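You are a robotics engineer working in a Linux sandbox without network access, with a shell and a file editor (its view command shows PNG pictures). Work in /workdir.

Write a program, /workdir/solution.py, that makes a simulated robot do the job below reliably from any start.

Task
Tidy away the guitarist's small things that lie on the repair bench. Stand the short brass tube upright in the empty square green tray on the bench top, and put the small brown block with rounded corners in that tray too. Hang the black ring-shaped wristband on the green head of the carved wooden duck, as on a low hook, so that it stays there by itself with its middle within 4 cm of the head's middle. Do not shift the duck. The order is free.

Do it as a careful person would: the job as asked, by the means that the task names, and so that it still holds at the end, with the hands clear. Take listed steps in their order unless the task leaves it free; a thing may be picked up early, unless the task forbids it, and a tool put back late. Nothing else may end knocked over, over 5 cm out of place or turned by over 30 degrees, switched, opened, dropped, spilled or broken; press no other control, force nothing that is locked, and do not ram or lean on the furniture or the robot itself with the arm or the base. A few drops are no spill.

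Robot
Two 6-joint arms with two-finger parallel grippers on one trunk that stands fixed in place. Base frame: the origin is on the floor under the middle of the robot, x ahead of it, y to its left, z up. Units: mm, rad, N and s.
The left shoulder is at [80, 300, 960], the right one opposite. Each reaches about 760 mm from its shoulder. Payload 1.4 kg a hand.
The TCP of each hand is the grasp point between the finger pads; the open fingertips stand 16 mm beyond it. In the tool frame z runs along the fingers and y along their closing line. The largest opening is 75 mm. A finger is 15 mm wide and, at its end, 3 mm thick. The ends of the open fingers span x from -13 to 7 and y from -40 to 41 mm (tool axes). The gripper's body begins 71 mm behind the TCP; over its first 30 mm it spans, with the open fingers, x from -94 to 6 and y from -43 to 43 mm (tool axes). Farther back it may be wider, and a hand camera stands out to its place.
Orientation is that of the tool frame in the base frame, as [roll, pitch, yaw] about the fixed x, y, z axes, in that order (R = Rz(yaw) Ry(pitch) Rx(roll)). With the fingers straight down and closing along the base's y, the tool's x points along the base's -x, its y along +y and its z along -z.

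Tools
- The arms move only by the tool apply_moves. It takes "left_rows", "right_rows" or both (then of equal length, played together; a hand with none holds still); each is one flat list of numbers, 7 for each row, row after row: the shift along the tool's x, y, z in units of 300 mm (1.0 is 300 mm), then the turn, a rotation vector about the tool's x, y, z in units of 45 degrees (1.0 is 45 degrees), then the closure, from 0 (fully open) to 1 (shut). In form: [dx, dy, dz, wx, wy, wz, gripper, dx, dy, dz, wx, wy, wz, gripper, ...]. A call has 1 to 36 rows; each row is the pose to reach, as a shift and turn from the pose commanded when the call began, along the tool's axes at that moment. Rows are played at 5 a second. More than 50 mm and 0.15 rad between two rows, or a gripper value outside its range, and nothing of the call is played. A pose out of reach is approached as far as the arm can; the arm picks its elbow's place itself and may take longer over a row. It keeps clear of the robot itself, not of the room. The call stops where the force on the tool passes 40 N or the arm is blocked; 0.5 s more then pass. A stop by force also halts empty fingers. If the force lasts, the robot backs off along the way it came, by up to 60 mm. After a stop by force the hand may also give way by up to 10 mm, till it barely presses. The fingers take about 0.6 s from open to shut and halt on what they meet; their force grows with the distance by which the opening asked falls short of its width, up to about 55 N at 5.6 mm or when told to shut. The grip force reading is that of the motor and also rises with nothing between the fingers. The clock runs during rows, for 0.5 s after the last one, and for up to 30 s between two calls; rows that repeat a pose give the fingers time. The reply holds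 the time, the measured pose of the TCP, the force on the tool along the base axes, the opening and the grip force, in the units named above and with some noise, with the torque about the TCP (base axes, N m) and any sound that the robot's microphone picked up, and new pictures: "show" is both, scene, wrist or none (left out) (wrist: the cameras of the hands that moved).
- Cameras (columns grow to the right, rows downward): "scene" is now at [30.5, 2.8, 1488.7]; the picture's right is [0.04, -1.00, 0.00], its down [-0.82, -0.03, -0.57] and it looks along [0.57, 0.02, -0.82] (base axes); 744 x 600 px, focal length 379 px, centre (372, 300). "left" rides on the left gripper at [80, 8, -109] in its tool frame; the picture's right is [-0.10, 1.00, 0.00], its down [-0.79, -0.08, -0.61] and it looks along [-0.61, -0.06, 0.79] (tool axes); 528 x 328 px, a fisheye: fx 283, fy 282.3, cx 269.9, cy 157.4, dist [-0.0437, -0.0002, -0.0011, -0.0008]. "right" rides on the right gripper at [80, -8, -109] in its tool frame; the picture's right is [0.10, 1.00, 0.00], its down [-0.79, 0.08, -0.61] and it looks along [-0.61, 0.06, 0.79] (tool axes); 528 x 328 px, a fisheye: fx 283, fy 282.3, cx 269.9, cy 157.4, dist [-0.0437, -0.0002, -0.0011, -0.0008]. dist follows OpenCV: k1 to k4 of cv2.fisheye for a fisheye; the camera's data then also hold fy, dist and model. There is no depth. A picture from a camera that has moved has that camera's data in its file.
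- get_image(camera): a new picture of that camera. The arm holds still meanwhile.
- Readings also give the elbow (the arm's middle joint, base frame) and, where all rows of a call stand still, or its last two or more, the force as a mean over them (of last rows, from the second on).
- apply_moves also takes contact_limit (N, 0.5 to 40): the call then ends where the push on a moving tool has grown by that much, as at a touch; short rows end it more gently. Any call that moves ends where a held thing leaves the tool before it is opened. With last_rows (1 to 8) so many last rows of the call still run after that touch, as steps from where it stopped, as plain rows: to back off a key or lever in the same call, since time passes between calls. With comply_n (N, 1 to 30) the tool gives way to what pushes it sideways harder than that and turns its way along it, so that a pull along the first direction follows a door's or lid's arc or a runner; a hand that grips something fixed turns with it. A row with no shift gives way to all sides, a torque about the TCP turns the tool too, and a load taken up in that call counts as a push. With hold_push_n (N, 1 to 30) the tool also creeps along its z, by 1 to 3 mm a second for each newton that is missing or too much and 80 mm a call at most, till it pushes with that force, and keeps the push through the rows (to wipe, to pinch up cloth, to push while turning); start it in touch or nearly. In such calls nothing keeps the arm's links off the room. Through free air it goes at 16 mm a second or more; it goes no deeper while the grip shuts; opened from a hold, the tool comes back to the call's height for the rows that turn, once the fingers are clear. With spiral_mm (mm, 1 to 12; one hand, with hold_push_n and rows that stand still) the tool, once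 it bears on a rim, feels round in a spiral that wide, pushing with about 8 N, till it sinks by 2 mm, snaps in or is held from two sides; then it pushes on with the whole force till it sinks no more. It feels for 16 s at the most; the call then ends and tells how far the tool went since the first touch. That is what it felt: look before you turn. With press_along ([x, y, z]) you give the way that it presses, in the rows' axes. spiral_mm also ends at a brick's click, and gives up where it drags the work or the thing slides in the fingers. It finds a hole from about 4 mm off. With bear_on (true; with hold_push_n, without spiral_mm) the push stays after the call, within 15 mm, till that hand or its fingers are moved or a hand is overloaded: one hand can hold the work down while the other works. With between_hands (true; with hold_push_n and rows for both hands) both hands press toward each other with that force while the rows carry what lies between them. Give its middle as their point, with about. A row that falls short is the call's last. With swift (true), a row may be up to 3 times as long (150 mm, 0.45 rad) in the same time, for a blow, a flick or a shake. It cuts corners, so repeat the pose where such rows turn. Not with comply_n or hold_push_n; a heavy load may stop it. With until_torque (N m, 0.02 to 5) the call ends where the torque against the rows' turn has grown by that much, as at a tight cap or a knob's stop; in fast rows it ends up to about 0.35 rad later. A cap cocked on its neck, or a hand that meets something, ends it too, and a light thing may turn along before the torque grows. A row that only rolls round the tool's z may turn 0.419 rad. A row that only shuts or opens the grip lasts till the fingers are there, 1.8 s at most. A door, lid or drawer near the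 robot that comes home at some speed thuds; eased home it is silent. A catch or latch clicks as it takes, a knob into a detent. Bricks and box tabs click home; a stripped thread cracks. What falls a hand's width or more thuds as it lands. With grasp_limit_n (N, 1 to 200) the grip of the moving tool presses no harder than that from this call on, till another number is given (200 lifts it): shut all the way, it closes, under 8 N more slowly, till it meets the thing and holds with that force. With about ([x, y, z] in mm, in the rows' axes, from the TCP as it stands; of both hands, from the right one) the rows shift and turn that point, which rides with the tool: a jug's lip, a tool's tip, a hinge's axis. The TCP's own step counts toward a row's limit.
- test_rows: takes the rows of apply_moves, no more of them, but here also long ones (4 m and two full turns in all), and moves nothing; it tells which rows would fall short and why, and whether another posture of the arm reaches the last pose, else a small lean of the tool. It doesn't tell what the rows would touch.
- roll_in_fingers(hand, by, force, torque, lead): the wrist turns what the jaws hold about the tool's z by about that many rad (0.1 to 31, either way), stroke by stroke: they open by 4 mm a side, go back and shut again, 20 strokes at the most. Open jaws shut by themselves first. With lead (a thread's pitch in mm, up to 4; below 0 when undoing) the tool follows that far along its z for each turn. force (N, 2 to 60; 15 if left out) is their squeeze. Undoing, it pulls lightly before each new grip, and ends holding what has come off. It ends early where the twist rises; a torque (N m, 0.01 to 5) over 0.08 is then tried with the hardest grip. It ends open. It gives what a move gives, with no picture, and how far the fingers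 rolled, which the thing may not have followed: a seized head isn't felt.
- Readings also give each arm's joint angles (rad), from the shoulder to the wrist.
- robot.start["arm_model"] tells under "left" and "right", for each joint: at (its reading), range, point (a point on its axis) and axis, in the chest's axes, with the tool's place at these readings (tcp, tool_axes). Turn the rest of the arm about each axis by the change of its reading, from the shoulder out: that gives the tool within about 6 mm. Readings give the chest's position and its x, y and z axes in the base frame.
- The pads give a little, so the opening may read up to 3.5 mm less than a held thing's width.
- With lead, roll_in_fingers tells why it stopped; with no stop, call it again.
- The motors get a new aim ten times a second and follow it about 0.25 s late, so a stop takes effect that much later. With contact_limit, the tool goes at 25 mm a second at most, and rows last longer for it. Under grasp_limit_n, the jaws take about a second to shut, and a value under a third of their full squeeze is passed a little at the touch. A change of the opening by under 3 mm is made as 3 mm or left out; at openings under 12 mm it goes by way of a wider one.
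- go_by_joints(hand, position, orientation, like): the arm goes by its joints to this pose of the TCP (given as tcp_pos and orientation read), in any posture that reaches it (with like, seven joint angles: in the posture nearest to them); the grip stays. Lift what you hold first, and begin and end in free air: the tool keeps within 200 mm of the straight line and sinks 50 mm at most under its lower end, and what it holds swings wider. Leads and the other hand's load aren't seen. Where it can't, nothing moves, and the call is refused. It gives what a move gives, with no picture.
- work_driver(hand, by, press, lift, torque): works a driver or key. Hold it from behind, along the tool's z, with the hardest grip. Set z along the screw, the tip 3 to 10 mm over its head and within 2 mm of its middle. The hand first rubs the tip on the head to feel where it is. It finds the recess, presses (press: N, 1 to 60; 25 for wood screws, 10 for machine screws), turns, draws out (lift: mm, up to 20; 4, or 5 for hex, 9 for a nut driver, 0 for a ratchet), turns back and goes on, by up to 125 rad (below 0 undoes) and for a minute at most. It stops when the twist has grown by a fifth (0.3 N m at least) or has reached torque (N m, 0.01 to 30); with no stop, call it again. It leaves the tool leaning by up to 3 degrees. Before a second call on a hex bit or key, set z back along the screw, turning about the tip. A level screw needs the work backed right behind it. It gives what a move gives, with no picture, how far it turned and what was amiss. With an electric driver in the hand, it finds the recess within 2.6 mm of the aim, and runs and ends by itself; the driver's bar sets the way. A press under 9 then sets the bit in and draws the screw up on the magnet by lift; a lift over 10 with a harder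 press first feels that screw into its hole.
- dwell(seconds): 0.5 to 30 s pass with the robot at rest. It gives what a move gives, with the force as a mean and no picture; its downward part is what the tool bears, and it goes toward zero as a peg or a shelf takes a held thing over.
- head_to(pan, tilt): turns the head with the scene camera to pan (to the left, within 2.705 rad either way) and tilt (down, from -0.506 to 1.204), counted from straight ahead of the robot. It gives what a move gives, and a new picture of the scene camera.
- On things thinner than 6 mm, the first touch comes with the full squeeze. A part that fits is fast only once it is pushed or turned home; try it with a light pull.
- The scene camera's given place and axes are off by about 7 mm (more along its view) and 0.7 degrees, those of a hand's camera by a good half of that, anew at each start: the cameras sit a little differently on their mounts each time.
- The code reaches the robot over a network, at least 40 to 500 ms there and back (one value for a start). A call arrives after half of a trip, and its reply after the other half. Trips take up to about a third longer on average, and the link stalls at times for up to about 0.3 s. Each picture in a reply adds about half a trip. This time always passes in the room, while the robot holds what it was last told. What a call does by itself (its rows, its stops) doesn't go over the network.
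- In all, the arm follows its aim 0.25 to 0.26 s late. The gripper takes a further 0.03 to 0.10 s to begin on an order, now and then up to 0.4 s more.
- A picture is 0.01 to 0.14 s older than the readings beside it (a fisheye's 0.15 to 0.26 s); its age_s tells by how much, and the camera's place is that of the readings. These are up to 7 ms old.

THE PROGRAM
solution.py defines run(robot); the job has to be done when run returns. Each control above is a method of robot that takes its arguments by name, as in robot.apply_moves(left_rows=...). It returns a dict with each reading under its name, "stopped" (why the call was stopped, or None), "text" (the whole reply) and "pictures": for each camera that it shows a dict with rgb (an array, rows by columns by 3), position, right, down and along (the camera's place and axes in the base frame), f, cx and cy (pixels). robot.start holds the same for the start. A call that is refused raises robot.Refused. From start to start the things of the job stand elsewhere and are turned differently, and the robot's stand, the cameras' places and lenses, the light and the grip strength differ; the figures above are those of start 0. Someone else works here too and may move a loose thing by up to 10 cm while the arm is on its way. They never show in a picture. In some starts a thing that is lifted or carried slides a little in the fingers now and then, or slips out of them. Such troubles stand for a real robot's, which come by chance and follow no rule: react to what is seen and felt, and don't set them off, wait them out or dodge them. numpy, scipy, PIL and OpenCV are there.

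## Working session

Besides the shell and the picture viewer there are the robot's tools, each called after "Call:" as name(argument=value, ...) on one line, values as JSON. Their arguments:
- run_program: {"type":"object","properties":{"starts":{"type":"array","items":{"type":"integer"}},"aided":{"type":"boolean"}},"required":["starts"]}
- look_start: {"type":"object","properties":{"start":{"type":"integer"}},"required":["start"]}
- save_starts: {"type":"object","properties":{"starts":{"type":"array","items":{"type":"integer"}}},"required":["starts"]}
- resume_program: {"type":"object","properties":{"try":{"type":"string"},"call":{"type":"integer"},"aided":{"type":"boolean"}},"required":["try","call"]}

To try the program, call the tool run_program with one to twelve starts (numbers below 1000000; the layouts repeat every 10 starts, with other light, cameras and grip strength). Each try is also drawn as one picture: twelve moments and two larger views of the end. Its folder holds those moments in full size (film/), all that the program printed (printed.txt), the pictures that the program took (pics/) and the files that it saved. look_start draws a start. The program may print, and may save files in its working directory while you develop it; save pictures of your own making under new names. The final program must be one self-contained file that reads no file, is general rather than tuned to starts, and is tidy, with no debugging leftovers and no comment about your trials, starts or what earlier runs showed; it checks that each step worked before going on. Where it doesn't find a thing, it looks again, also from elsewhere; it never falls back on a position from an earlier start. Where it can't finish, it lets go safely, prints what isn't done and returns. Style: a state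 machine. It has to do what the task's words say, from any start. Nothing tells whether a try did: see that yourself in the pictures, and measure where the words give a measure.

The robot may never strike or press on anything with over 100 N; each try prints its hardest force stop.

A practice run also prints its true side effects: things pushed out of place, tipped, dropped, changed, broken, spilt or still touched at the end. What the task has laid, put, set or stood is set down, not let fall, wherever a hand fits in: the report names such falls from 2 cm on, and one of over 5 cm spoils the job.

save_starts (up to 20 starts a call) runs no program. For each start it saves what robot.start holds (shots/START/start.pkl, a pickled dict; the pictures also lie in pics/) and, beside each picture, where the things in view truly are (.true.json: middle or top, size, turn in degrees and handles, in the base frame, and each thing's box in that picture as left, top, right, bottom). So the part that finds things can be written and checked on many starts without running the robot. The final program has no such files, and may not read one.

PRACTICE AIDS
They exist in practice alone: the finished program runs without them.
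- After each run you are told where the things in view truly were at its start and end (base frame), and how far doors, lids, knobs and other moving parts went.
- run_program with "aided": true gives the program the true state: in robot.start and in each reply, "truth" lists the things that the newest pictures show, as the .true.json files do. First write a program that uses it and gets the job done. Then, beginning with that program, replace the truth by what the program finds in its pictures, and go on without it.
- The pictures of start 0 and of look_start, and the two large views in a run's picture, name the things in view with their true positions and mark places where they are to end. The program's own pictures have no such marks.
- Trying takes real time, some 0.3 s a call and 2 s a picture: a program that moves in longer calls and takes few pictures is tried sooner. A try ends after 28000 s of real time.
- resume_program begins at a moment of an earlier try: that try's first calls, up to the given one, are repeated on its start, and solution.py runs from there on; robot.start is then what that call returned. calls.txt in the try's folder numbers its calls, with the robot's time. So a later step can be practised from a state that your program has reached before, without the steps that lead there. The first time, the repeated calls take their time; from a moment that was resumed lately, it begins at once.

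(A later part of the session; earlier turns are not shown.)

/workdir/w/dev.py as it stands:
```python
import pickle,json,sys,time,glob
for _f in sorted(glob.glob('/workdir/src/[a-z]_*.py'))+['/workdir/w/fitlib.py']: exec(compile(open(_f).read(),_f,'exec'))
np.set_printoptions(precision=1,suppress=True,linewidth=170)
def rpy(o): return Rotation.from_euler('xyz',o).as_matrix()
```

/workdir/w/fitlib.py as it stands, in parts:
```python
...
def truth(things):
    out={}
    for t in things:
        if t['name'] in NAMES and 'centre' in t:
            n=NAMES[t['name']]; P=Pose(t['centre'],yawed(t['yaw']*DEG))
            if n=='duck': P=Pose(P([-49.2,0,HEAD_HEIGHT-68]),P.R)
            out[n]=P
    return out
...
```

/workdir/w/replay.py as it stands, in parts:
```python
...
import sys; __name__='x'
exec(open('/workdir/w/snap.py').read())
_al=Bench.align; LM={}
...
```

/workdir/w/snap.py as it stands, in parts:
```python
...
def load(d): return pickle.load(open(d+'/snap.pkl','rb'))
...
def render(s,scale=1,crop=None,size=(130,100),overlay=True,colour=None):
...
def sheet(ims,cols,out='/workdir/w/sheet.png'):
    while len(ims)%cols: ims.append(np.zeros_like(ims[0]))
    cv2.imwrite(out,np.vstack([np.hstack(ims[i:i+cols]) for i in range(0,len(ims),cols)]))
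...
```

Call:
run_program(starts=[21,22,23,24,25,26,27,28,29,20], aided=true)

```text
start 21: the program ran to its end; ended at 282 s after 148 calls; force stops 0; side effects: none; picture: runs/012_start21/film.png
truly, at the start (base frame, mm): brass slide middle [516.0, -38.0, 880.0], turned -106.0 degrees; green tested tray top [620.0, -220.0, 853.0], turned 0.0 degrees; felt waxing block middle [625.0, -93.0, 865.0], turned -22.0 degrees; wristband middle [580.0, 10.0, 857.0], turned 0.0 degrees; carved duck middle [563.0, 200.0, 918.0], turned 0.0 degrees; green tested tray middle [620.0, -220.0, 875.0], turned 0.0 degrees; red instrument lead plug middle [710.0, 348.0, 857.0], turned 0.0 degrees; fuzz pedal foot button middle [748.0, -300.0, 897.0], slid to -0.0 (shut 0.0, open 3.0); red instrument lead far plug middle [750.0, 338.0, 857.0], turned 0.0 degrees; rechargeable battery middle [734.0, -186.0, 859.0], turned 99.0 degrees; red instrument lead middle [730.0, 174.0, 854.0]; guitar lead far plug middle [555.0, 628.0, 857.0], turned -1.0 degrees; rechargeable battery middle [734.0, -138.0, 859.0], turned 94.0 degrees; blue instrument lead plug middle [785.0, 348.0, 857.0], turned 0.0 degrees; fuzz pedal middle [790.0, -300.0, 870.0], turned -90.0 degrees; nine volt battery middle [734.0, -90.0, 859.0], turned 89.0 degrees
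truly, at the end (base frame, mm): brass slide middle [632.0, -222.0, 884.0], turned -109.0 degrees; green tested tray top [620.0, -220.0, 853.0], turned 0.0 degrees; felt waxing block middle [625.0, -93.0, 865.0], turned -22.0 degrees; wristband middle [512.0, 202.0, 954.0], turned 18.0 degrees; carved duck middle [563.0, 200.0, 918.0], turned 0.0 degrees; guitar lead far plug middle [555.0, 628.0, 857.0], turned -1.0 degrees; green tested tray middle [620.0, -220.0, 875.0], turned 0.0 degrees
truly, parts that move: fuzz pedal foot button slides from 0 (shut) to 3 (open) mm: -0 at the start, -0 to -0 on the way, -0 at the end; battery tester test button slides from 0 (shut) to 3 (open) mm: -0 at the start, -0 to -0 on the way, -0 at the end; fuzz pedal fuzz knob turns from 0 (shut) to 270 (open) degrees: 135 at the start, 135 to 135 on the way, 135 at the end; fuzz pedal level knob turns from 0 (shut) to 270 (open) degrees: 135 at the start, 135 to 135 on the way, 135 at the end
approach: the block is not where it was
Not done: the block is not in the tray

start 22: the program ran to its end; ended at 299 s after 149 calls; force stops 0; side effects: slide is still touched; picture: runs/012_start22/film.png
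truly, at the start (base frame, mm): brass slide middle [654.0, -26.0, 880.0], turned -165.0 degrees; green tested tray top [620.0, -220.0, 853.0], turned 0.0 degrees; felt waxing block middle [444.0, -71.0, 865.0], turned 57.0 degrees; wristband middle [580.0, 10.0, 857.0], turned 0.0 degrees; carved duck middle [563.0, 200.0, 918.0], turned 0.0 degrees; green tested tray middle [620.0, -220.0, 875.0], turned 0.0 degrees; red instrument lead plug middle [710.0, 348.0, 857.0], turned 0.0 degrees; fuzz pedal foot button middle [748.0, -300.0, 897.0], slid to -0.0 (shut 0.0, open 3.0); red instrument lead far plug middle [750.0, 338.0, 857.0], turned 0.0 degrees; rechargeable battery middle [734.0, -186.0, 859.0], turned 99.0 degrees; red instrument lead middle [730.0, 174.0, 854.0]; guitar lead far plug middle [555.0, 628.0, 857.0], turned -1.0 degrees; rechargeable battery middle [734.0, -138.0, 859.0], turned 94.0 degrees; blue instrument lead plug middle [785.0, 348.0, 857.0], turned 0.0 degrees; fuzz pedal middle [790.0, -300.0, 870.0], turned -90.0 degrees; nine volt battery middle [734.0, -90.0, 859.0], turned 89.0 degrees
truly, at the end (base frame, mm): brass slide middle [595.0, -222.0, 960.0], turned 150.0 degrees; green tested tray top [606.0, -221.0, 853.0], turned -2.0 degrees; felt waxing block middle [444.0, -71.0, 865.0], turned 57.0 degrees; wristband middle [580.0, 10.0, 857.0], turned 0.0 degrees; carved duck middle [563.0, 200.0, 918.0], turned 0.0 degrees; green tested tray middle [606.0, -221.0, 875.0], turned -2.0 degrees; rechargeable battery middle [734.0, -186.0, 859.0], turned 99.0 degrees; fuzz pedal foot button middle [748.0, -300.0, 897.0], slid to -0.0 (shut 0.0, open 3.0); rechargeable battery middle [734.0, -138.0, 859.0], turned 94.0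 degrees; nine volt battery middle [734.0, -90.0, 859.0], turned 89.0 degrees; fuzz pedal fuzz knob middle [802.0, -274.0, 899.0], turned to 135.0 degrees (shut 0.0, open 270.0); fuzz pedal middle [790.0, -300.0, 870.0], turned -90.0 degrees; fuzz pedal level knob middle [802.0, -326.0, 899.0], turned to 135.0 degrees (shut 0.0, open 270.0); nine volt battery middle [734.0, -43.0, 859.0], turned 84.0 degrees; battery tester test button middle [850.0, -105.0, 889.0], slid to -0.0 (shut 0.0, open 3.0); battery tester middle [890.0, -80.0, 867.0], turned -90.0 degrees
truly, parts that move: fuzz pedal foot button slides from 0 (shut) to 3 (open) mm: -0 at the start, -0 to -0 on the way, -0 at the end; fuzz pedal fuzz knob turns from 0 (shut) to 270 (open) degrees: 135 at the start, 135 to 135 on the way, 135 at the end; battery tester test button slides from 0 (shut) to 3 (open) mm: -0 at the start, -0 to -0 on the way, -0 at the end; fuzz pedal level knob turns from 0 (shut) to 270 (open) degrees: 135 at the start, 135 to 135 on the way, 135 at the end
carry: the right hand does not get to its place
carry: there is no place for the tube
carry: there is no place for the tube
carry: there is no place for the tube
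carry: there is no place for the tube
carry: there is no place for the tube
carry: there is no place for the tube
carry: there is no place for the tube
carry: there is no place for the tube
carry: there is no place for the tube
carry: there is no place for the tube
carry: there is no place for the tube
carry: there is no place for the tube
carry: there is no place for the tube
carry: there is no place for the tube
carry: there is no place for the tube
carry: there is no place for the tube
carry: there is no place for the tube
carry: there is no place for the tube
Not done: the block is not in the tray; the tube does not stand in the tray; the wristband does not hang on the duck's head

start 23: the program ran to its end; ended at 423 s after 204 calls; force stops 1, the hardest at 42 N; side effects: none; picture: runs/012_start23/film.png
truly, at the start (base frame, mm): brass slide middle [645.0, -65.0, 880.0], turned -163.0 degrees; green tested tray top [620.0, -170.0, 853.0], turned 0.0 degrees; felt waxing block middle [447.0, -112.0, 865.0], turned -3.0 degrees; wristband middle [580.0, 60.0, 857.0], turned 0.0 degrees; carved duck middle [563.0, 250.0, 918.0], turned 0.0 degrees; green tested tray middle [620.0, -170.0, 875.0], turned 0.0 degrees; fuzz pedal foot button middle [748.0, -250.0, 897.0], slid to -0.0 (shut 0.0, open 3.0); rechargeable battery middle [734.0, -136.0, 859.0], turned 99.0 degrees; fuzz pedal middle [790.0, -250.0, 870.0], turned -90.0 degrees; rechargeable battery middle [734.0, -88.0, 859.0], turned 94.0 degrees; fuzz pedal level knob middle [802.0, -276.0, 899.0], turned to 135.0 degrees (shut 0.0, open 270.0); fuzz pedal fuzz knob middle [802.0, -224.0, 899.0], turned to 135.0 degrees (shut 0.0, open 270.0); red instrument lead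 plug middle [710.0, 398.0, 857.0], turned 0.0 degrees; nine volt battery middle [734.0, -40.0, 859.0], turned 89.0 degrees; red instrument lead middle [730.0, 224.0, 854.0]; label roll middle [760.0, -540.0, 868.0], turned 0.0 degrees
truly, at the end (base frame, mm): brass slide middle [648.0, -169.0, 884.0], turned -157.0 degrees; green tested tray top [620.0, -170.0, 853.0], turned 0.0 degrees; felt waxing block middle [604.0, -171.0, 869.0], turned -2.0 degrees; wristband middle [473.0, 179.0, 952.0], turned -32.0 degrees; carved duck middle [524.0, 180.0, 918.0], turned 4.0 degrees; green tested tray middle [620.0, -170.0, 875.0], turned 0.0 degrees; guitar lead far plug middle [555.0, 678.0, 857.0], turned -1.0 degrees; red instrument lead plug middle [710.0, 398.0, 857.0], turned 0.0 degrees
truly, parts that move: fuzz pedal foot button slides from 0 (shut) to 3 (open) mm: -0 at the start, -0 to -0 on the way, -0 at the end; fuzz pedal level knob turns from 0 (shut) to 270 (open) degrees: 135 at the start, 135 to 135 on the way, 135 at the end; fuzz pedal fuzz knob turns from 0 (shut) to 270 (open) degrees: 135 at the start, 135 to 135 on the way, 135 at the end; battery tester test button slides from 0 (shut) to 3 (open) mm: -0 at the start, -0 to -0 on the way, -0 at the end
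approach: the left hand was stopped: stopped in row 4 (left hand): the force on the tool passed its limit at 42 N (the readings are from after the stop); the commanded pose is now the measured one
Not done: the block is not in the tray

start 24: the program ran to its end; ended at 514 s after 130 calls; force stops 0; side effects: none; picture: runs/012_start24/film.png
truly, at the start (base frame, mm): brass slide middle [572.0, -66.0, 880.0], turned -59.0 degrees; green tested tray top [620.0, -220.0, 853.0], turned 0.0 degrees; felt waxing block middle [454.0, -107.0, 865.0], turned -77.0 degrees; wristband middle [580.0, 10.0, 857.0], turned 0.0 degrees; carved duck middle [563.0, 200.0, 918.0], turned 0.0 degrees; green tested tray middle [620.0, -220.0, 875.0], turned 0.0 degrees; red instrument lead plug middle [710.0, 348.0, 857.0], turned 0.0 degrees; fuzz pedal foot button middle [748.0, -300.0, 897.0], slid to -0.0 (shut 0.0, open 3.0); red instrument lead far plug middle [750.0, 338.0, 857.0], turned 0.0 degrees; red instrument lead middle [730.0, 174.0, 854.0]; rechargeable battery middle [734.0, -186.0, 859.0], turned 99.0 degrees; guitar lead far plug middle [555.0, 628.0, 857.0], turned -1.0 degrees; rechargeable battery middle [734.0, -138.0, 859.0], turned 94.0 degrees; blue instrument lead plug middle [785.0, 348.0, 857.0], turned 0.0 degrees; fuzz pedal middle [790.0, -300.0, 870.0], turned -90.0 degrees; nine volt battery middle [734.0, -90.0, 859.0], turned 89.0 degrees
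truly, at the end (base frame, mm): brass slide middle [572.0, -66.0, 880.0], turned -59.0 degrees; green tested tray top [620.0, -220.0, 853.0], turned 0.0 degrees; felt waxing block middle [454.0, -107.0, 865.0], turned -77.0 degrees; wristband middle [580.0, 10.0, 857.0], turned 0.0 degrees; carved duck middle [563.0, 200.0, 918.0], turned 0.0 degrees; green tested tray middle [620.0, -220.0, 875.0], turned 0.0 degrees; guitar lead far plug middle [555.0, 628.0, 857.0], turned -1.0 degrees
truly, parts that move: fuzz pedal foot button slides from 0 (shut) to 3 (open) mm: -0 at the start, -0 to -0 on the way, -0 at the end; fuzz pedal fuzz knob turns from 0 (shut) to 270 (open) degrees: 135 at the start, 135 to 135 on the way, 135 at the end; fuzz pedal level knob turns from 0 (shut) to 270 (open) degrees: 135 at the start, 135 to 135 on the way, 135 at the end; battery tester test button slides from 0 (shut) to 3 (open) mm: -0 at the start, -0 to -0 on the way, -0 at the end
approach: the block is not where it was
approach: the block is not where it was
approach: the block is not where it was
approach: the block is not where it was
approach: the block is not where it was
approach: the block is not where it was
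approach: the block is not where it was
approach: the block is not where it was
approach: the block is not where it was
approach: the block is not where it was
approach: the block is not where it was
approach: the block is not where it was
approach: the block is not where it was
approach: the block is not where it was
approach: the block is not where it was
Not done: the block is not in the tray; the tube does not stand in the tray; the wristband does not hang on the duck's head

start 25: the program ran to its end; ended at 521 s after 170 calls; force stops 0; side effects: none; picture: runs/012_start25/film.png
truly, at the start (base frame, mm): brass slide middle [459.0, -4.0, 880.0], turned 153.0 degrees; green tested tray top [570.0, -220.0, 853.0], turned 0.0 degrees; felt waxing block middle [426.0, -170.0, 865.0], turned -98.0 degrees; wristband middle [530.0, 10.0, 857.0], turned 0.0 degrees; carved duck middle [513.0, 200.0, 918.0], turned 0.0 degrees; green tested tray middle [570.0, -220.0, 875.0], turned 0.0 degrees; red instrument lead plug middle [660.0, 348.0, 857.0], turned 0.0 degrees; fuzz pedal foot button middle [698.0, -300.0, 897.0], slid to -0.0 (shut 0.0, open 3.0); red instrument lead far plug middle [700.0, 338.0, 857.0], turned 0.0 degrees; red instrument lead middle [680.0, 174.0, 854.0]; rechargeable battery middle [684.0, -186.0, 859.0], turned 99.0 degrees; rechargeable battery middle [684.0, -138.0, 859.0], turned 94.0 degrees; blue instrument lead plug middle [735.0, 348.0, 857.0], turned 0.0 degrees; fuzz pedal middle [740.0, -300.0, 870.0], turned -90.0 degrees; guitar lead far plug middle [505.0, 628.0, 857.0], turned -1.0 degrees; fuzz pedal level knob middle [752.0, -326.0, 899.0], turned to 135.0 degrees (shut 0.0, open 270.0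)
truly, at the end (base frame, mm): brass slide middle [459.0, -4.0, 880.0], turned 153.0 degrees; green tested tray top [570.0, -220.0, 853.0], turned 0.0 degrees; felt waxing block middle [426.0, -170.0, 865.0], turned -98.0 degrees; wristband middle [530.0, 10.0, 857.0], turned 0.0 degrees; carved duck middle [513.0, 200.0, 918.0], turned 0.0 degrees; green tested tray middle [570.0, -220.0, 875.0], turned 0.0 degrees; rechargeable battery middle [684.0, -186.0, 859.0], turned 99.0 degrees; rechargeable battery middle [684.0, -138.0, 859.0], turned 94.0 degrees; nine volt battery middle [684.0, -90.0, 859.0], turned 89.0 degrees; fuzz pedal foot button middle [698.0, -300.0, 897.0], slid to -0.0 (shut 0.0, open 3.0); nine volt battery middle [684.0, -43.0, 859.0], turned 84.0 degrees; fuzz pedal fuzz knob middle [752.0, -274.0, 899.0], turned to 135.0 degrees (shut 0.0, open 270.0); fuzz pedal middle [740.0, -300.0, 870.0], turned -90.0 degrees; fuzz pedal level knob middle [752.0, -326.0, 899.0], turned to 135.0 degrees (shut 0.0, open 270.0); guitar lead far plug middle [505.0, 628.0, 857.0], turned -1.0 degrees; battery tester test button middle [800.0, -105.0, 889.0], slid to -0.0 (shut 0.0, open 3.0)
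truly, parts that move: fuzz pedal foot button slides from 0 (shut) to 3 (open) mm: -0 at the start, -0 to -0 on the way, -0 at the end; fuzz pedal level knob turns from 0 (shut) to 270 (open) degrees: 135 at the start, 135 to 135 on the way, 135 at the end; fuzz pedal fuzz knob turns from 0 (shut) to 270 (open) degrees: 135 at the start, 135 to 135 on the way, 135 at the end; battery tester test button slides from 0 (shut) to 3 (open) mm: -0 at the start, -0 to -0 on the way, -0 at the end
approach: the block is not where it was
approach: the block is not where it was
approach: the block is not where it was
approach: the block is not where it was
approach: the block is not where it was
approach: the block is not where it was
approach: the block is not where it was
approach: the block is not where it was
approach: the block is not where it was
approach: the block is not where it was
approach: the block is not where it was
Not done: the block is not in the tray; the tube does not stand in the tray; the wristband does not hang on the duck's head

start 26: the program ran to its end; ended at 140 s after 68 calls; force stops 0; side effects: wax pad is still touched; picture: runs/012_start26/film.png
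truly, at the start (base frame, mm): brass slide middle [547.0, -71.0, 880.0], turned -101.0 degrees; green tested tray top [620.0, -220.0, 853.0], turned 0.0 degrees; felt waxing block middle [476.0, -33.0, 865.0], turned -37.0 degrees; wristband middle [580.0, 10.0, 857.0], turned 0.0 degrees; carved duck middle [563.0, 200.0, 918.0], turned 0.0 degrees; green tested tray middle [620.0, -220.0, 875.0], turned 0.0 degrees; red instrument lead plug middle [710.0, 348.0, 857.0], turned 0.0 degrees; fuzz pedal foot button middle [748.0, -300.0, 897.0], slid to -0.0 (shut 0.0, open 3.0); red instrument lead far plug middle [750.0, 338.0, 857.0], turned 0.0 degrees; red instrument lead middle [730.0, 174.0, 854.0]; rechargeable battery middle [734.0, -186.0, 859.0], turned 99.0 degrees; guitar lead far plug middle [555.0, 628.0, 857.0], turned -1.0 degrees; rechargeable battery middle [734.0, -138.0, 859.0], turned 94.0 degrees; blue instrument lead plug middle [785.0, 348.0, 857.0], turned 0.0 degrees; fuzz pedal middle [790.0, -300.0, 870.0], turned -90.0 degrees; nine volt battery middle [734.0, -90.0, 859.0], turned 89.0 degrees
truly, at the end (base frame, mm): brass slide middle [547.0, -71.0, 880.0], turned -101.0 degrees; green tested tray top [620.0, -220.0, 853.0], turned 0.0 degrees; felt waxing block middle [638.0, -216.0, 948.0], turned 9.0 degrees; wristband middle [580.0, 10.0, 857.0], turned 0.0 degrees; carved duck middle [563.0, 200.0, 918.0], turned 0.0 degrees; green tested tray middle [620.0, -220.0, 875.0], turned 0.0 degrees; rechargeable battery middle [734.0, -186.0, 859.0], turned 99.0 degrees; fuzz pedal foot button middle [748.0, -300.0, 897.0], slid to -0.0 (shut 0.0, open 3.0); rechargeable battery middle [734.0, -138.0, 859.0], turned 94.0 degrees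; fuzz pedal fuzz knob middle [802.0, -274.0, 899.0], turned to 135.0 degrees (shut 0.0, open 270.0); nine volt battery middle [734.0, -90.0, 859.0], turned 89.0 degrees; fuzz pedal middle [790.0, -300.0, 870.0], turned -90.0 degrees; fuzz pedal level knob middle [802.0, -326.0, 899.0], turned to 135.0 degrees (shut 0.0, open 270.0); nine volt battery middle [734.0, -43.0, 859.0], turned 84.0 degrees; battery tester test button middle [850.0, -105.0, 889.0], slid to -0.0 (shut 0.0, open 3.0); battery tester middle [890.0, -80.0, 867.0], turned -90.0 degrees
truly, parts that move: fuzz pedal foot button slides from 0 (shut) to 3 (open) mm: -0 at the start, -0 to -0 on the way, -0 at the end; battery tester test button slides from 0 (shut) to 3 (open) mm: -0 at the start, -0 to -0 on the way, -0 at the end; fuzz pedal fuzz knob turns from 0 (shut) to 270 (open) degrees: 135 at the start, 135 to 135 on the way, 135 at the end; fuzz pedal level knob turns from 0 (shut) to 270 (open) degrees: 135 at the start, 135 to 135 on the way, 135 at the end
carry: there is no place for the block
carry: there is no place for the block
carry: there is no place for the block
carry: there is no place for the block
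carry: there is no place for the block
carry: there is no place for the block
carry: there is no place for the block
carry: there is no place for the block
carry: there is no place for the block
carry: there is no place for the block
carry: there is no place for the block
carry: there is no place for the block
carry: there is no place for the block
carry: there is no place for the block
carry: there is no place for the block
carry: there is no place for the block
carry: there is no place for the block
carry: there is no place for the block
carry: there is no place for the block
Not done: the block is not in the tray; the tube does not stand in the tray; the wristband does not hang on the duck's head

start 27: the program ran to its end; ended at 548 s after 250 calls; force stops 0; side effects: none; picture: runs/012_start27/film.png
truly, at the start (base frame, mm): brass slide middle [453.0, -25.0, 880.0], turned 147.0 degrees; green tested tray top [570.0, -220.0, 853.0], turned 0.0 degrees; felt waxing block middle [419.0, -160.0, 865.0], turned -20.0 degrees; wristband middle [530.0, 10.0, 857.0], turned 0.0 degrees; carved duck middle [513.0, 200.0, 918.0], turned 0.0 degrees; green tested tray middle [570.0, -220.0, 875.0], turned 0.0 degrees; red instrument lead plug middle [660.0, 348.0, 857.0], turned 0.0 degrees; fuzz pedal foot button middle [698.0, -300.0, 897.0], slid to -0.0 (shut 0.0, open 3.0); red instrument lead far plug middle [700.0, 338.0, 857.0], turned 0.0 degrees; red instrument lead middle [680.0, 174.0, 854.0]; rechargeable battery middle [684.0, -186.0, 859.0], turned 99.0 degrees; rechargeable battery middle [684.0, -138.0, 859.0], turned 94.0 degrees; blue instrument lead plug middle [735.0, 348.0, 857.0], turned 0.0 degrees; fuzz pedal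 middle [740.0, -300.0, 870.0], turned -90.0 degrees; guitar lead far plug middle [505.0, 628.0, 857.0], turned -1.0 degrees; nine volt battery middle [684.0, -90.0, 859.0], turned 89.0 degrees
truly, at the end (base frame, mm): brass slide middle [588.0, -218.0, 884.0], turned 120.0 degrees; green tested tray top [570.0, -220.0, 853.0], turned 0.0 degrees; felt waxing block middle [419.0, -160.0, 865.0], turned -20.0 degrees; wristband middle [461.0, 201.0, 954.0], turned 34.0 degrees; carved duck middle [513.0, 200.0, 918.0], turned 0.0 degrees; green tested tray middle [570.0, -220.0, 875.0], turned 0.0 degrees; rechargeable battery middle [684.0, -138.0, 859.0], turned 94.0 degrees; rechargeable battery middle [684.0, -186.0, 859.0], turned 99.0 degrees; nine volt battery middle [684.0, -90.0, 859.0], turned 89.0 degrees; nine volt battery middle [684.0, -43.0, 859.0], turned 84.0 degrees; fuzz pedal foot button middle [698.0, -300.0, 897.0], slid to -0.0 (shut 0.0, open 3.0); fuzz pedal middle [740.0, -300.0, 870.0], turned -90.0 degrees; fuzz pedal fuzz knob middle [752.0, -274.0, 899.0], turned to 135.0 degrees (shut 0.0, open 270.0); guitar lead far plug middle [505.0, 628.0, 857.0], turned -1.0 degrees; fuzz pedal level knob middle [752.0, -326.0, 899.0], turned to 135.0 degrees (shut 0.0, open 270.0); battery tester test button middle [800.0, -105.0, 889.0], slid to -0.0 (shut 0.0, open 3.0)
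truly, parts that move: fuzz pedal foot button slides from 0 (shut) to 3 (open) mm: -0 at the start, -0 to -0 on the way, -0 at the end; fuzz pedal fuzz knob turns from 0 (shut) to 270 (open) degrees: 135 at the start, 135 to 135 on the way, 135 at the end; fuzz pedal level knob turns from 0 (shut) to 270 (open) degrees: 135 at the start, 135 to 135 on the way, 135 at the end; battery tester test button slides from 0 (shut) to 3 (open) mm: -0 at the start, -0 to -0 on the way, -0 at the end
approach: the block is not where it was
approach: the block is not where it was
approach: the block is not where it was
approach: the block is not where it was
Not done: the block is not in the tray; the wristband does not hang on the duck's head

start 28: the program ran to its end; ended at 530 s after 206 calls; force stops 0; side effects: none; picture: runs/012_start28/film.png
truly, at the start (base frame, mm): brass slide middle [514.0, 6.0, 880.0], turned 28.0 degrees; green tested tray top [620.0, -170.0, 853.0], turned 0.0 degrees; felt waxing block middle [483.0, 84.0, 865.0], turned 7.0 degrees; wristband middle [580.0, 60.0, 857.0], turned 0.0 degrees; carved duck middle [563.0, 250.0, 918.0], turned 0.0 degrees; green tested tray middle [620.0, -170.0, 875.0], turned 0.0 degrees; fuzz pedal foot button middle [748.0, -250.0, 897.0], slid to -0.0 (shut 0.0, open 3.0); rechargeable battery middle [734.0, -136.0, 859.0], turned 99.0 degrees; fuzz pedal middle [790.0, -250.0, 870.0], turned -90.0 degrees; rechargeable battery middle [734.0, -88.0, 859.0], turned 94.0 degrees; fuzz pedal level knob middle [802.0, -276.0, 899.0], turned to 135.0 degrees (shut 0.0, open 270.0); fuzz pedal fuzz knob middle [802.0, -224.0, 899.0], turned to 135.0 degrees (shut 0.0, open 270.0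); red instrument lead plug middle [710.0, 398.0, 857.0], turned 0.0 degrees; nine volt battery middle [734.0, -40.0, 859.0], turned 89.0 degrees; red instrument lead middle [730.0, 224.0, 854.0]; label roll middle [760.0, -540.0, 868.0], turned 0.0 degrees
truly, at the end (base frame, mm): brass slide middle [634.0, -171.0, 884.0], turned 8.0 degrees; green tested tray top [620.0, -170.0, 853.0], turned 0.0 degrees; felt waxing block middle [483.0, 84.0, 865.0], turned 7.0 degrees; wristband middle [511.0, 253.0, 954.0], turned 28.0 degrees; carved duck middle [563.0, 250.0, 918.0], turned 0.0 degrees; nine volt battery middle [734.0, 7.0, 859.0], turned 84.0 degrees; nine volt battery middle [734.0, -40.0, 859.0], turned 89.0 degrees; red instrument lead middle [730.0, 224.0, 854.0]; green tested tray middle [620.0, -170.0, 875.0], turned 0.0 degrees; rechargeable battery middle [734.0, -88.0, 859.0], turned 94.0 degrees; rechargeable battery middle [734.0, -136.0, 859.0], turned 99.0 degrees; blue instrument lead middle [804.0, 224.0, 854.0]; red instrument lead plug middle [710.0, 398.0, 857.0], turned 0.0 degrees; red instrument lead far plug middle [750.0, 388.0, 857.0], turned 0.0 degrees; guitar lead far plug middle [555.0, 678.0, 857.0], turned -1.0 degrees; battery tester middle [890.0, -30.0, 867.0], turned -90.0 degrees
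truly, parts that move: fuzz pedal foot button slides from 0 (shut) to 3 (open) mm: -0 at the start, -0 to -0 on the way, -0 at the end; fuzz pedal level knob turns from 0 (shut) to 270 (open) degrees: 135 at the start, 135 to 135 on the way, 135 at the end; fuzz pedal fuzz knob turns from 0 (shut) to 270 (open) degrees: 135 at the start, 135 to 135 on the way, 135 at the end; battery tester test button slides from 0 (shut) to 3 (open) mm: -0 at the start, -0 to -0 on the way, -0 at the end
approach: the block is not where it was
approach: the block is not where it was
approach: the block is not where it was
approach: the block is not where it was
approach: the block is not where it was
approach: the block is not where it was
approach: the block is not where it was
approach: the block is not where it was
Not done: the block is not in the tray

start 29: the program ran to its end; ended at 523 s after 242 calls; force stops 0; side effects: none; picture: runs/012_start29/film.png
truly, at the start (base frame, mm): brass slide middle [516.0, -40.0, 880.0], turned 178.0 degrees; green tested tray top [620.0, -220.0, 853.0], turned 0.0 degrees; felt waxing block middle [458.0, -152.0, 865.0], turned 175.0 degrees; wristband middle [580.0, 10.0, 857.0], turned 0.0 degrees; carved duck middle [563.0, 200.0, 918.0], turned 0.0 degrees; green tested tray middle [620.0, -220.0, 875.0], turned 0.0 degrees; red instrument lead plug middle [710.0, 348.0, 857.0], turned 0.0 degrees; fuzz pedal foot button middle [748.0, -300.0, 897.0], slid to -0.0 (shut 0.0, open 3.0); rechargeable battery middle [734.0, -186.0, 859.0], turned 99.0 degrees; red instrument lead far plug middle [750.0, 338.0, 857.0], turned 0.0 degrees; red instrument lead middle [730.0, 174.0, 854.0]; guitar lead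 far plug middle [555.0, 628.0, 857.0], turned -1.0 degrees; rechargeable battery middle [734.0, -138.0, 859.0], turned 94.0 degrees; fuzz pedal middle [790.0, -300.0, 870.0], turned -90.0 degrees; blue instrument lead plug middle [785.0, 348.0, 857.0], turned 0.0 degrees; nine volt battery middle [734.0, -90.0, 859.0], turned 89.0 degrees
truly, at the end (base frame, mm): brass slide middle [636.0, -223.0, 884.0], turned 166.0 degrees; green tested tray top [620.0, -220.0, 853.0], turned 0.0 degrees; felt waxing block middle [458.0, -152.0, 865.0], turned 175.0 degrees; wristband middle [512.0, 201.0, 952.0], turned 41.0 degrees; carved duck middle [563.0, 200.0, 918.0], turned 0.0 degrees; guitar lead far plug middle [555.0, 628.0, 857.0], turned -1.0 degrees; green tested tray middle [620.0, -220.0, 875.0], turned 0.0 degrees; red instrument lead plug middle [710.0, 348.0, 857.0], turned 0.0 degrees
truly, parts that move: fuzz pedal foot button slides from 0 (shut) to 3 (open) mm: -0 at the start, -0 to -0 on the way, -0 at the end; fuzz pedal fuzz knob turns from 0 (shut) to 270 (open) degrees: 135 at the start, 135 to 135 on the way, 135 at the end; fuzz pedal level knob turns from 0 (shut) to 270 (open) degrees: 135 at the start, 135 to 135 on the way, 135 at the end; battery tester test button slides from 0 (shut) to 3 (open) mm: -0 at the start, -0 to -0 on the way, -0 at the end
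approach: the block is not where it was
approach: the block is not where it was
approach: the block is not where it was
approach: the block is not where it was
approach: the block is not where it was
approach: the block is not where it was
approach: the block is not where it was
approach: the block is not where it was
approach: the block is not where it was
Not done: the block is not in the tray

start 20: the program ran to its end; ended at 246 s after 146 calls; force stops 0; side effects: none; picture: runs/012_start20/film.png
truly, at the start (base frame, mm): brass slide middle [654.0, -57.0, 880.0], turned -162.0 degrees; green tested tray top [620.0, -270.0, 853.0], turned 0.0 degrees; felt waxing block middle [452.0, -204.0, 865.0], turned 136.0 degrees; wristband middle [580.0, -40.0, 857.0], turned 0.0 degrees; carved duck middle [563.0, 150.0, 918.0], turned 0.0 degrees; green tested tray middle [620.0, -270.0, 875.0], turned 0.0 degrees; red instrument lead plug middle [710.0, 298.0, 857.0], turned 0.0 degrees; guitar lead far plug middle [555.0, 578.0, 857.0], turned -1.0 degrees; rechargeable battery middle [734.0, -236.0, 859.0], turned 99.0 degrees; fuzz pedal foot button middle [748.0, -350.0, 897.0], slid to -0.0 (shut 0.0, open 3.0); rechargeable battery middle [734.0, -188.0, 859.0], turned 94.0 degrees; red instrument lead far plug middle [750.0, 288.0, 857.0], turned 0.0 degrees; nine volt battery middle [734.0, -140.0, 859.0], turned 89.0 degrees; red instrument lead middle [730.0, 124.0, 854.0]; blue instrument lead plug middle [785.0, 298.0, 857.0], turned 0.0 degrees; nine volt battery middle [734.0, -93.0, 859.0], turned 84.0 degrees
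truly, at the end (base frame, mm): brass slide middle [652.0, -249.0, 884.0], turned 177.0 degrees; green tested tray top [620.0, -270.0, 853.0], turned 0.0 degrees; felt waxing block middle [622.0, -283.0, 869.0], turned 166.0 degrees; wristband middle [511.0, 154.0, 952.0], turned 42.0 degrees; carved duck middle [563.0, 150.0, 918.0], turned 0.0 degrees; guitar lead far plug middle [555.0, 578.0, 857.0], turned -1.0 degrees; green tested tray middle [620.0, -270.0, 875.0], turned 0.0 degrees
truly, parts that move: fuzz pedal foot button slides from 0 (shut) to 3 (open) mm: -0 at the start, -0 to -0 on the way, -0 at the end; fuzz pedal fuzz knob turns from 0 (shut) to 270 (open) degrees: 135 at the start, 135 to 135 on the way, 135 at the end; fuzz pedal level knob turns from 0 (shut) to 270 (open) degrees: 135 at the start, 135 to 135 on the way, 135 at the end; battery tester test button slides from 0 (shut) to 3 (open) mm: -0 at the start, -0 to -0 on the way, -0 at the end
Not done: the block is not in the tray
```

```bash
cd /workdir && cat > w/t4.py <<'EOF'
__name__='x'; exec(open('/workdir/w/snap.py').read())
ims=[]
for st in range(20,30):
    S=load(f'runs/012_start{st}')
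    idx=[i for i,s in enumerate(S) if (s['wanted']==['block'] or s['held']=='block') and 'block' in truth(s['truth'])]
    idx=[0]+[idx[int(k)] for k in np.linspace(0,min(len(idx)-1,9),5)] if idx else [0]*6
    for i in idx:
        im=render(S[i],1.5,'block',(150,110),overlay=False); cv2.putText(im,f'{st}:{i}',(4,14),0,0.5,(255,255,255),1); ims.append(im)
sheet(ims,6)
EOF
python3 w/t4.py
```

```text
(no output)
```

View /workdir/w/sheet.png

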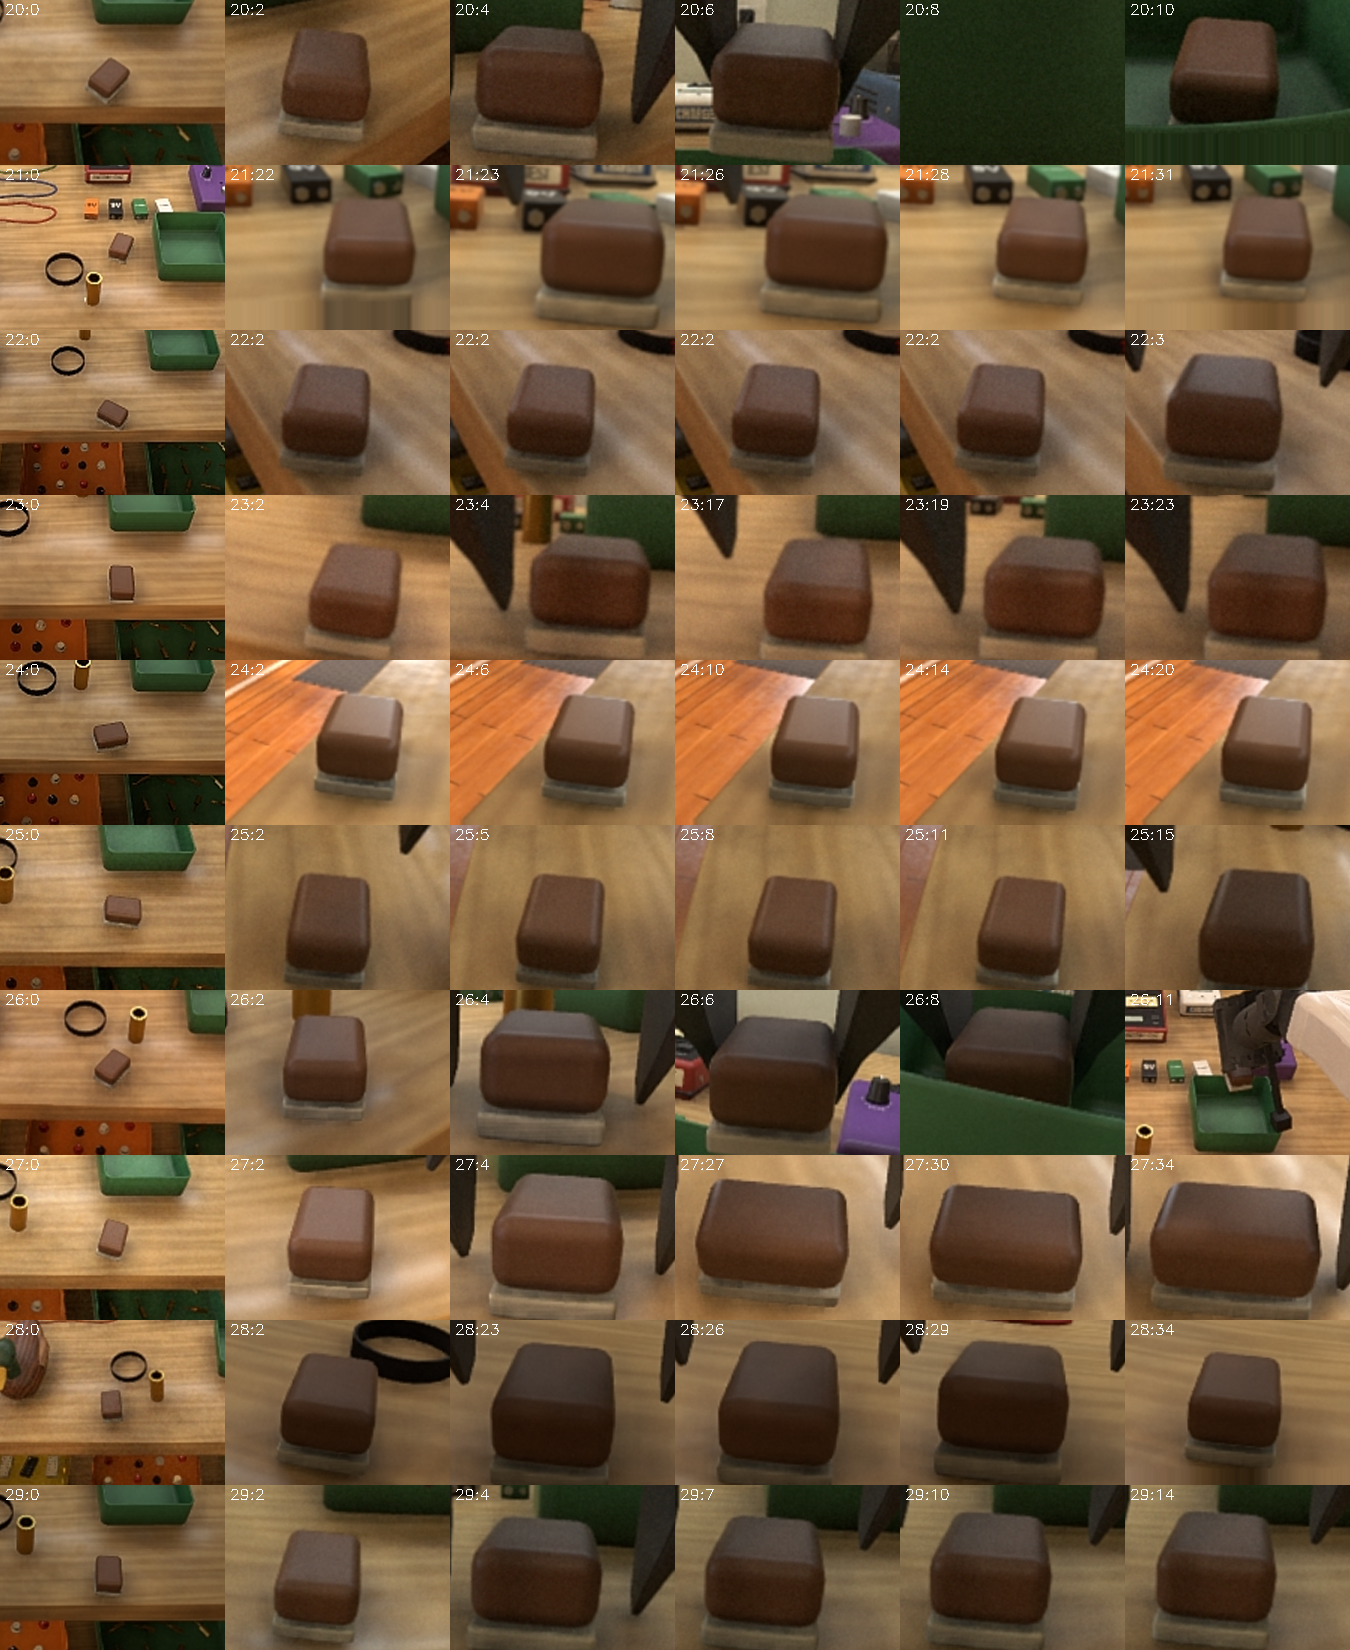

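```bash
cd /workdir && head -42 runs/012_start22/log.txt | cut -c1-200; echo; grep -n -B12 -A4 STOP runs/012_start23/log.txt | cut -c1-200; echo; sed -n 12,32p runs/012_start26/log.txt | cut -c1-200
```

```text
    0 SURVEY cNone
   11   look#0 c5 scene tray:0.91/1.0 duck:0.62/1.0 band:0.67/1.0 block:0.75/1.0 tube:0.66/1.0  1.4s
   11 CHOOSE c5
   11   plan block right block risk 0.09 open 65 at [440.7 -71.4 868. ] lean 36 head 58 4.7s  
   11 APPROACH c5
   25   look#1 c9 d[-7.7 -0.1  5.1] 0.9 tray:0.86/1.0 duck:0.63/1.0 band:0.87/1.0 block:0.68/1.0 tube:0.67/1.0  0.1s
   25 CHOOSE c9
   25   plan block right block risk 0.09 open 65 at [439.7 -70.9 867.6] lean 40 head 58 4.9s  
   25 APPROACH c9
   41   look#2 c14 d[-0.7  1.3 -0.1] 0.5 tray:0.76/0.4 duck:0.54/0.6 band:0.88/0.9 block:0.37/1.0 tube:0.57/1.0  block@[439.8 -70.8 865. ] e[-4.2  0.2  0. ] 5.6s
   52   look#3 c17 d[ 0.6  0.6 -0. ] 0.1 tray:0.77/0.4 duck:0.66/0.4 band:0.81/0.4 block:0.58/0.3 tube:0.53/1.0  block@[686.9  34.2 865. ] e[242.9 105.2   0. ] 5.9s
   61 CHOOSE c19
   61   plan tube right tube risk 0.11 open 55 at [650.4 -23.7 892. ] lean 56 head 25 1.0s  
   61 APPROACH c19
   71   look#4 c24 d[0.1 0.  1.5] 0.4 tray:0.84/0.2 band:0.85/0.2 block:0.55/1.0 tube:0.61/0.8  tube@[651.2 -23.8 880. ] e[-2.8  2.2  0. ] 3.4s
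   80   look#5 c27 d[-1.5  1.4 -2.3] 0.6 tray:0.62/0.2 band:0.70/0.7 block:0.29/1.0 tube:0.39/1.0  tube@[648.5 -24.5 880. ] e[-5.5  1.5  0. ] 0.7s
   87   look#6 c31 d[-1.   2.2  0. ] 0.1 tray:0.50/0.3 band:0.83/1.0 block:0.23/1.0 tube:0.43/1.0  tube@[648.6 -24.3 880. ] e[-5.4  1.7  0. ] 0.8s
   87 GRASP c31
   91 LIFT c32
   97     grip [7.4 0.  5.2] d [0. 0. 0.] [0. 0. 0.] SAME q0.00/0.0 w23.4 at [647.  -21.6 910.8] tilt0 ([653.0, -25.0, 910.0], 0)
   97   look#7 c36 d[ 0.7 -1.1 -1.1] 0.4 tray:0.67/0.2 band:0.69/0.6 block:0.36/1.0  0.1s
   97 CARRY c36
  106     grip [7.4 0.  5.2] d [0. 0. 0.] [0. 0. 0.] SAME q0.00/0.0 w23.4 at [ 651.1 -220.   961.7] tilt0 ([653.0, -226.0, 965.0], 1)
  106   look#8 c41 d[0.3 2.1 1.4] 0.5 tray:0.88/0.3 block:0.49/1.0  tray@[ 618.  -212.1  875. ] e[-2.   7.9  0. ] 0.1s
  114     grip [-4.1  0.3 14.9] d [-11.6   0.3   9.7] [  0.1 -27.1  -0.2]  q0.00/0.0 w23.4 at [ 662.2 -211.8  897.8] tilt27 ([650.0, -220.0, 895.0], 1)
  114   look#9 c45 d[ 0.1 -0.3 -2. ] 0.5 tray:0.64/0.6  tray@[ 616.8 -208.3  875. ] e[-3.2 11.7  0. ] 0.1s
  118   plan tube right tray risk 0.26 open 43 at [ 650.4 -220.3  892. ] lean 56 head -7 0.9s err [-0.3  2.  76.6]
  118 CARRY c47
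  125     grip [-4.1  0.3 14.9] d [0. 0. 0.] [0. 0. 0.] SAME q0.00/0.0 w23.4 at [ 596.2 -222.2  956.5] tilt0 ([583.0, -228.0, 958.0], 27)
  125   look#10 c52 d[-2.  -3.6 -1.7] 0.3 tray:0.83/0.5 band:0.84/0.6 block:0.39/1.0  tray@[ 617.  -216.9  875. ] e[-3.   3.1  0. ] 0.1s
  125   plan tube right tray risk 0.59 open 43 at [ 586.7 -221.6  894. ] lean 29 head -7 0.5s err [-3.2 -3.7 71.9]
  125 CARRY c52
  133     grip [0.6 1.  9.9] d [ 4.8  0.7 -5. ] [-0.1 10.2  0.1]  q0.00/0.0 w23.4 at [ 594.9 -233.1  958.7] tilt11 ([590.0, -235.0, 960.0], 28)
  133   look#11 c57 d[-1.6 -0.1 -0.2] 0.1 tray:0.82/0.5 band:0.82/0.5 block:0.39/1.0  tray@[ 615.7 -217.5  875. ] e[-4.3  2.5  0. ] 0.1s
  133   plan tube right tray risk 0.64 open 43 at [ 589.4 -232.9  894. ] lean 29 head -8 0.6s err [-0.5 -0.7 73.3]
  133 CARRY c57
  143     grip [0.6 1.  9.9] d [0. 0. 0.] [0. 0. 0.] SAME q0.00/0.0 w23.4 at [ 634.3 -217.2  955.5] tilt0 ([632.0, -221.0, 957.0], 17)
  143   look#12 c63 d[-0.4  0.6  1.7] 0.1 tray:0.82/0.4 band:0.85/0.5 block:0.44/1.0  tray@[ 615.  -217.4  875. ] e[-5.   2.6  0. ] 0.1s
  150     grip [4.1 0.2 5.3] d [ 3.5 -0.8 -4.6] [ 0.5  7.  -0.5]  q0.00/0.0 w23.4 at [ 626.4 -218.7  895.1] tilt7 ([630.0, -221.0, 893.0], 17)
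  150   look#13 c67 d[ 0.4  2.  -1.4] 0.3 tray:0.71/0.5 band:0.79/0.2 block:0.46/0.6  tray@[ 614.  -216.4  875. ] e[-6.   3.6  0. ] 0.1s
  163     grip [3.4 0.2 6.3] d [-0.7  0.   1. ] [-0.3  0.1  0.3]  q0.00/0.0 w23.4 at [ 632.2 -216.4  896.8] tilt0 ([635.0, -221.0, 899.0], 10)
  163   look#14 c75 d[-0.7  0.5  2. ] 0.1 tray:0.72/0.5 block:0.53/0.4  tray@[ 613.7 -215.7  875. ] e[-6.3  4.3  0. ] 0.1s

63-  268   look#25 c123 d[-1.8  2.7  0.3] 1.4 tray:0.80/0.5 band:0.83/0.6 tube:0.64/0.3  tray@[ 611.6 -186.8  875. ] e[ -8.4 -16.8   0. ] 0.1s
64-  275     grip [0.8 0.1 1. ] d [0. 0. 0.] [0. 0. 0.] SAME q0.00/0.0 w34.6 at [ 594.9 -187.2  880.8] tilt0 ([605.0, -171.0, 878.0], 1)
65-  275   look#26 c128 d[ 0.1 -0.3 -2.2] 0.3 tray:0.71/0.8 tube:0.24/0.4  tray@[ 610.4 -186.3  875. ] e[ -9.6 -16.3   0. ] 0.1s
66-  282     grip [0.8 0.1 1. ] d [0. 0. 0.] [0. 0. 0.] SAME q0.00/0.0 w34.6 at [ 593.6 -186.3  869.1] tilt0 ([604.0, -172.0, 869.0], 1)
67-  282   look#27 c133 d[-0.7 -0.8 -0.6] 0.7 tray:0.70/0.8 tube:0.33/0.5  tray@[ 609.4 -185.9  875. ] e[-10.6 -15.9   0. ] 0.1s
68-  282   plan block right tray risk 0.30 open 55 at [ 593.6 -183.2  869.3] lean 32 head -3 1.1s err [ 0.1 -4.5  2. ]
69-  282 RELEASE c133
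70-  288   look#28 c137 d[-0.1 -0.5  2.3] 0.4 tray:0.81/0.5 band:0.82/0.6 tube:0.67/0.7 block:0.71/0.6  block@[ 593.7 -187.3  868. ] e[-10.3 -16.3  -1. ] 0.1s
71-  288 CHOOSE c137
72-  288   plan band left band risk 0.24 open 34 at [578.8  77.3 867.2] lean 44 head -27 2.8s  
73-  288 APPROACH c137
74-  314   look#29 c149 d[ 2.1 -3.8  4.4] 0.4 tray:0.86/0.9 band:0.86/0.9 tube:0.37/0.5 block:0.00/0.2  band@[572.8  48.4 857. ] e[ -7.2 -11.6   0. ] 0.1s
75:  318 STOP stopped in row 4 (left hand): the force on the tool passed its limit at 42 N (the readings are from after the stop); the commanded pose is now the measured one
76-  318   TROUBLE Trouble('the left hand was stopped: stopped in row 4 (left hand): the force on the tool passed its limit at 42 N (the readings are from after the stop); the commanded pose is now th
77-  318 RECOVER c151
78-  318 SURVEY c151
79-  326   look#30 c155 scene tray:0.88/1.0 duck:0.68/1.0 band:0.81/1.0 tube:0.45/1.0 block:0.55/0.3  4.0s

   60   look#4 c25 d[ 1.6 -1.2 -1.7] 0.5 tray:0.79/0.2 band:0.92/0.7 block:0.41/1.0 tube:0.26/0.6  block@[486.3 -34.1 865. ] e[10.3 -1.1  0. ] 3.5s
   60 GRASP c25
   67 LIFT c26
   72     grip [ 3.7  0.6 -1.2] d [ 2.   0.6 -1.2] [ 0.4 -0.6  1.4]  q0.00/0.0 w34.4 at [485.4 -31.5 896.6] tilt1 ([477.0, -32.0, 896.0], 2)
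   72   look#5 c30 d[-0.7 -0.4  0.7] 0.3 tray:0.85/0.5 band:0.91/1.0 tube:0.08/0.2  0.1s
   72 CARRY c30
   80     grip [ 3.7  0.6 -1.2] d [0. 0. 0.] [0. 0. 0.] SAME q0.00/0.0 w34.4 at [ 641.9 -223.9  942.2] tilt0 ([638.0, -230.0, 944.0], 8)
   80   look#6 c34 d[ 1.  -1.3 -0.5] 0.6 tray:0.67/0.4 band:0.01/0.2  tray@[ 626.  -210.2  875. ] e[6.  9.8 0. ] 0.1s
   80   plan block right tray risk 0.47 open 44 at [ 646.1 -224.9  869.4] lean 40 head 7 0.5s err [ 0.9 -0.9 74.9]
   80 CARRY c34
   88     grip [ 3.7  0.6 -1.2] d [0. 0. 0.] [0. 0. 0.] SAME q0.00/0.0 w34.4 at [ 643.  -211.   944.2] tilt0 ([638.0, -218.0, 945.0], 8)
   88   look#7 c40 d[ 4.4 -2.3  0.5] 1.0 tray:0.75/0.4 band:0.13/0.3  tray@[ 622.3 -211.8  875. ] e[2.3 8.2 0. ] 0.1s
   98     grip [-8.2  0.7 -8. ] d [-11.9   0.1  -6.8] [ 1.1  1.6 -0.7]  q0.00/0.0 w34.4 at [ 644.3 -210.4  893.6] tilt2 ([630.0, -214.0, 879.0], 7)
   98   look#8 c47 d[ 0.4 -0.3 -1.7] 0.1 tray:0.37/0.5  tray@[ 618.4 -208.1  875. ] e[-1.6 11.9  0. ] 0.5s
  103   plan block right tray risk 0.49 open 44 at [ 646.7 -210.6  869.4] lean 40 head 9 1.2s err [ 5.7 -4.8 82. ]
  103 CARRY c50
  103   TROUBLE Trouble('there is no place for the block')
  103 RECOVER c50
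  103 SURVEY c50
  104   look#9 c51 scene tray:0.65/1.0 duck:0.64/1.0 band:0.72/1.0 tube:0.67/1.0  0.1s
  104 CARRY c51
```

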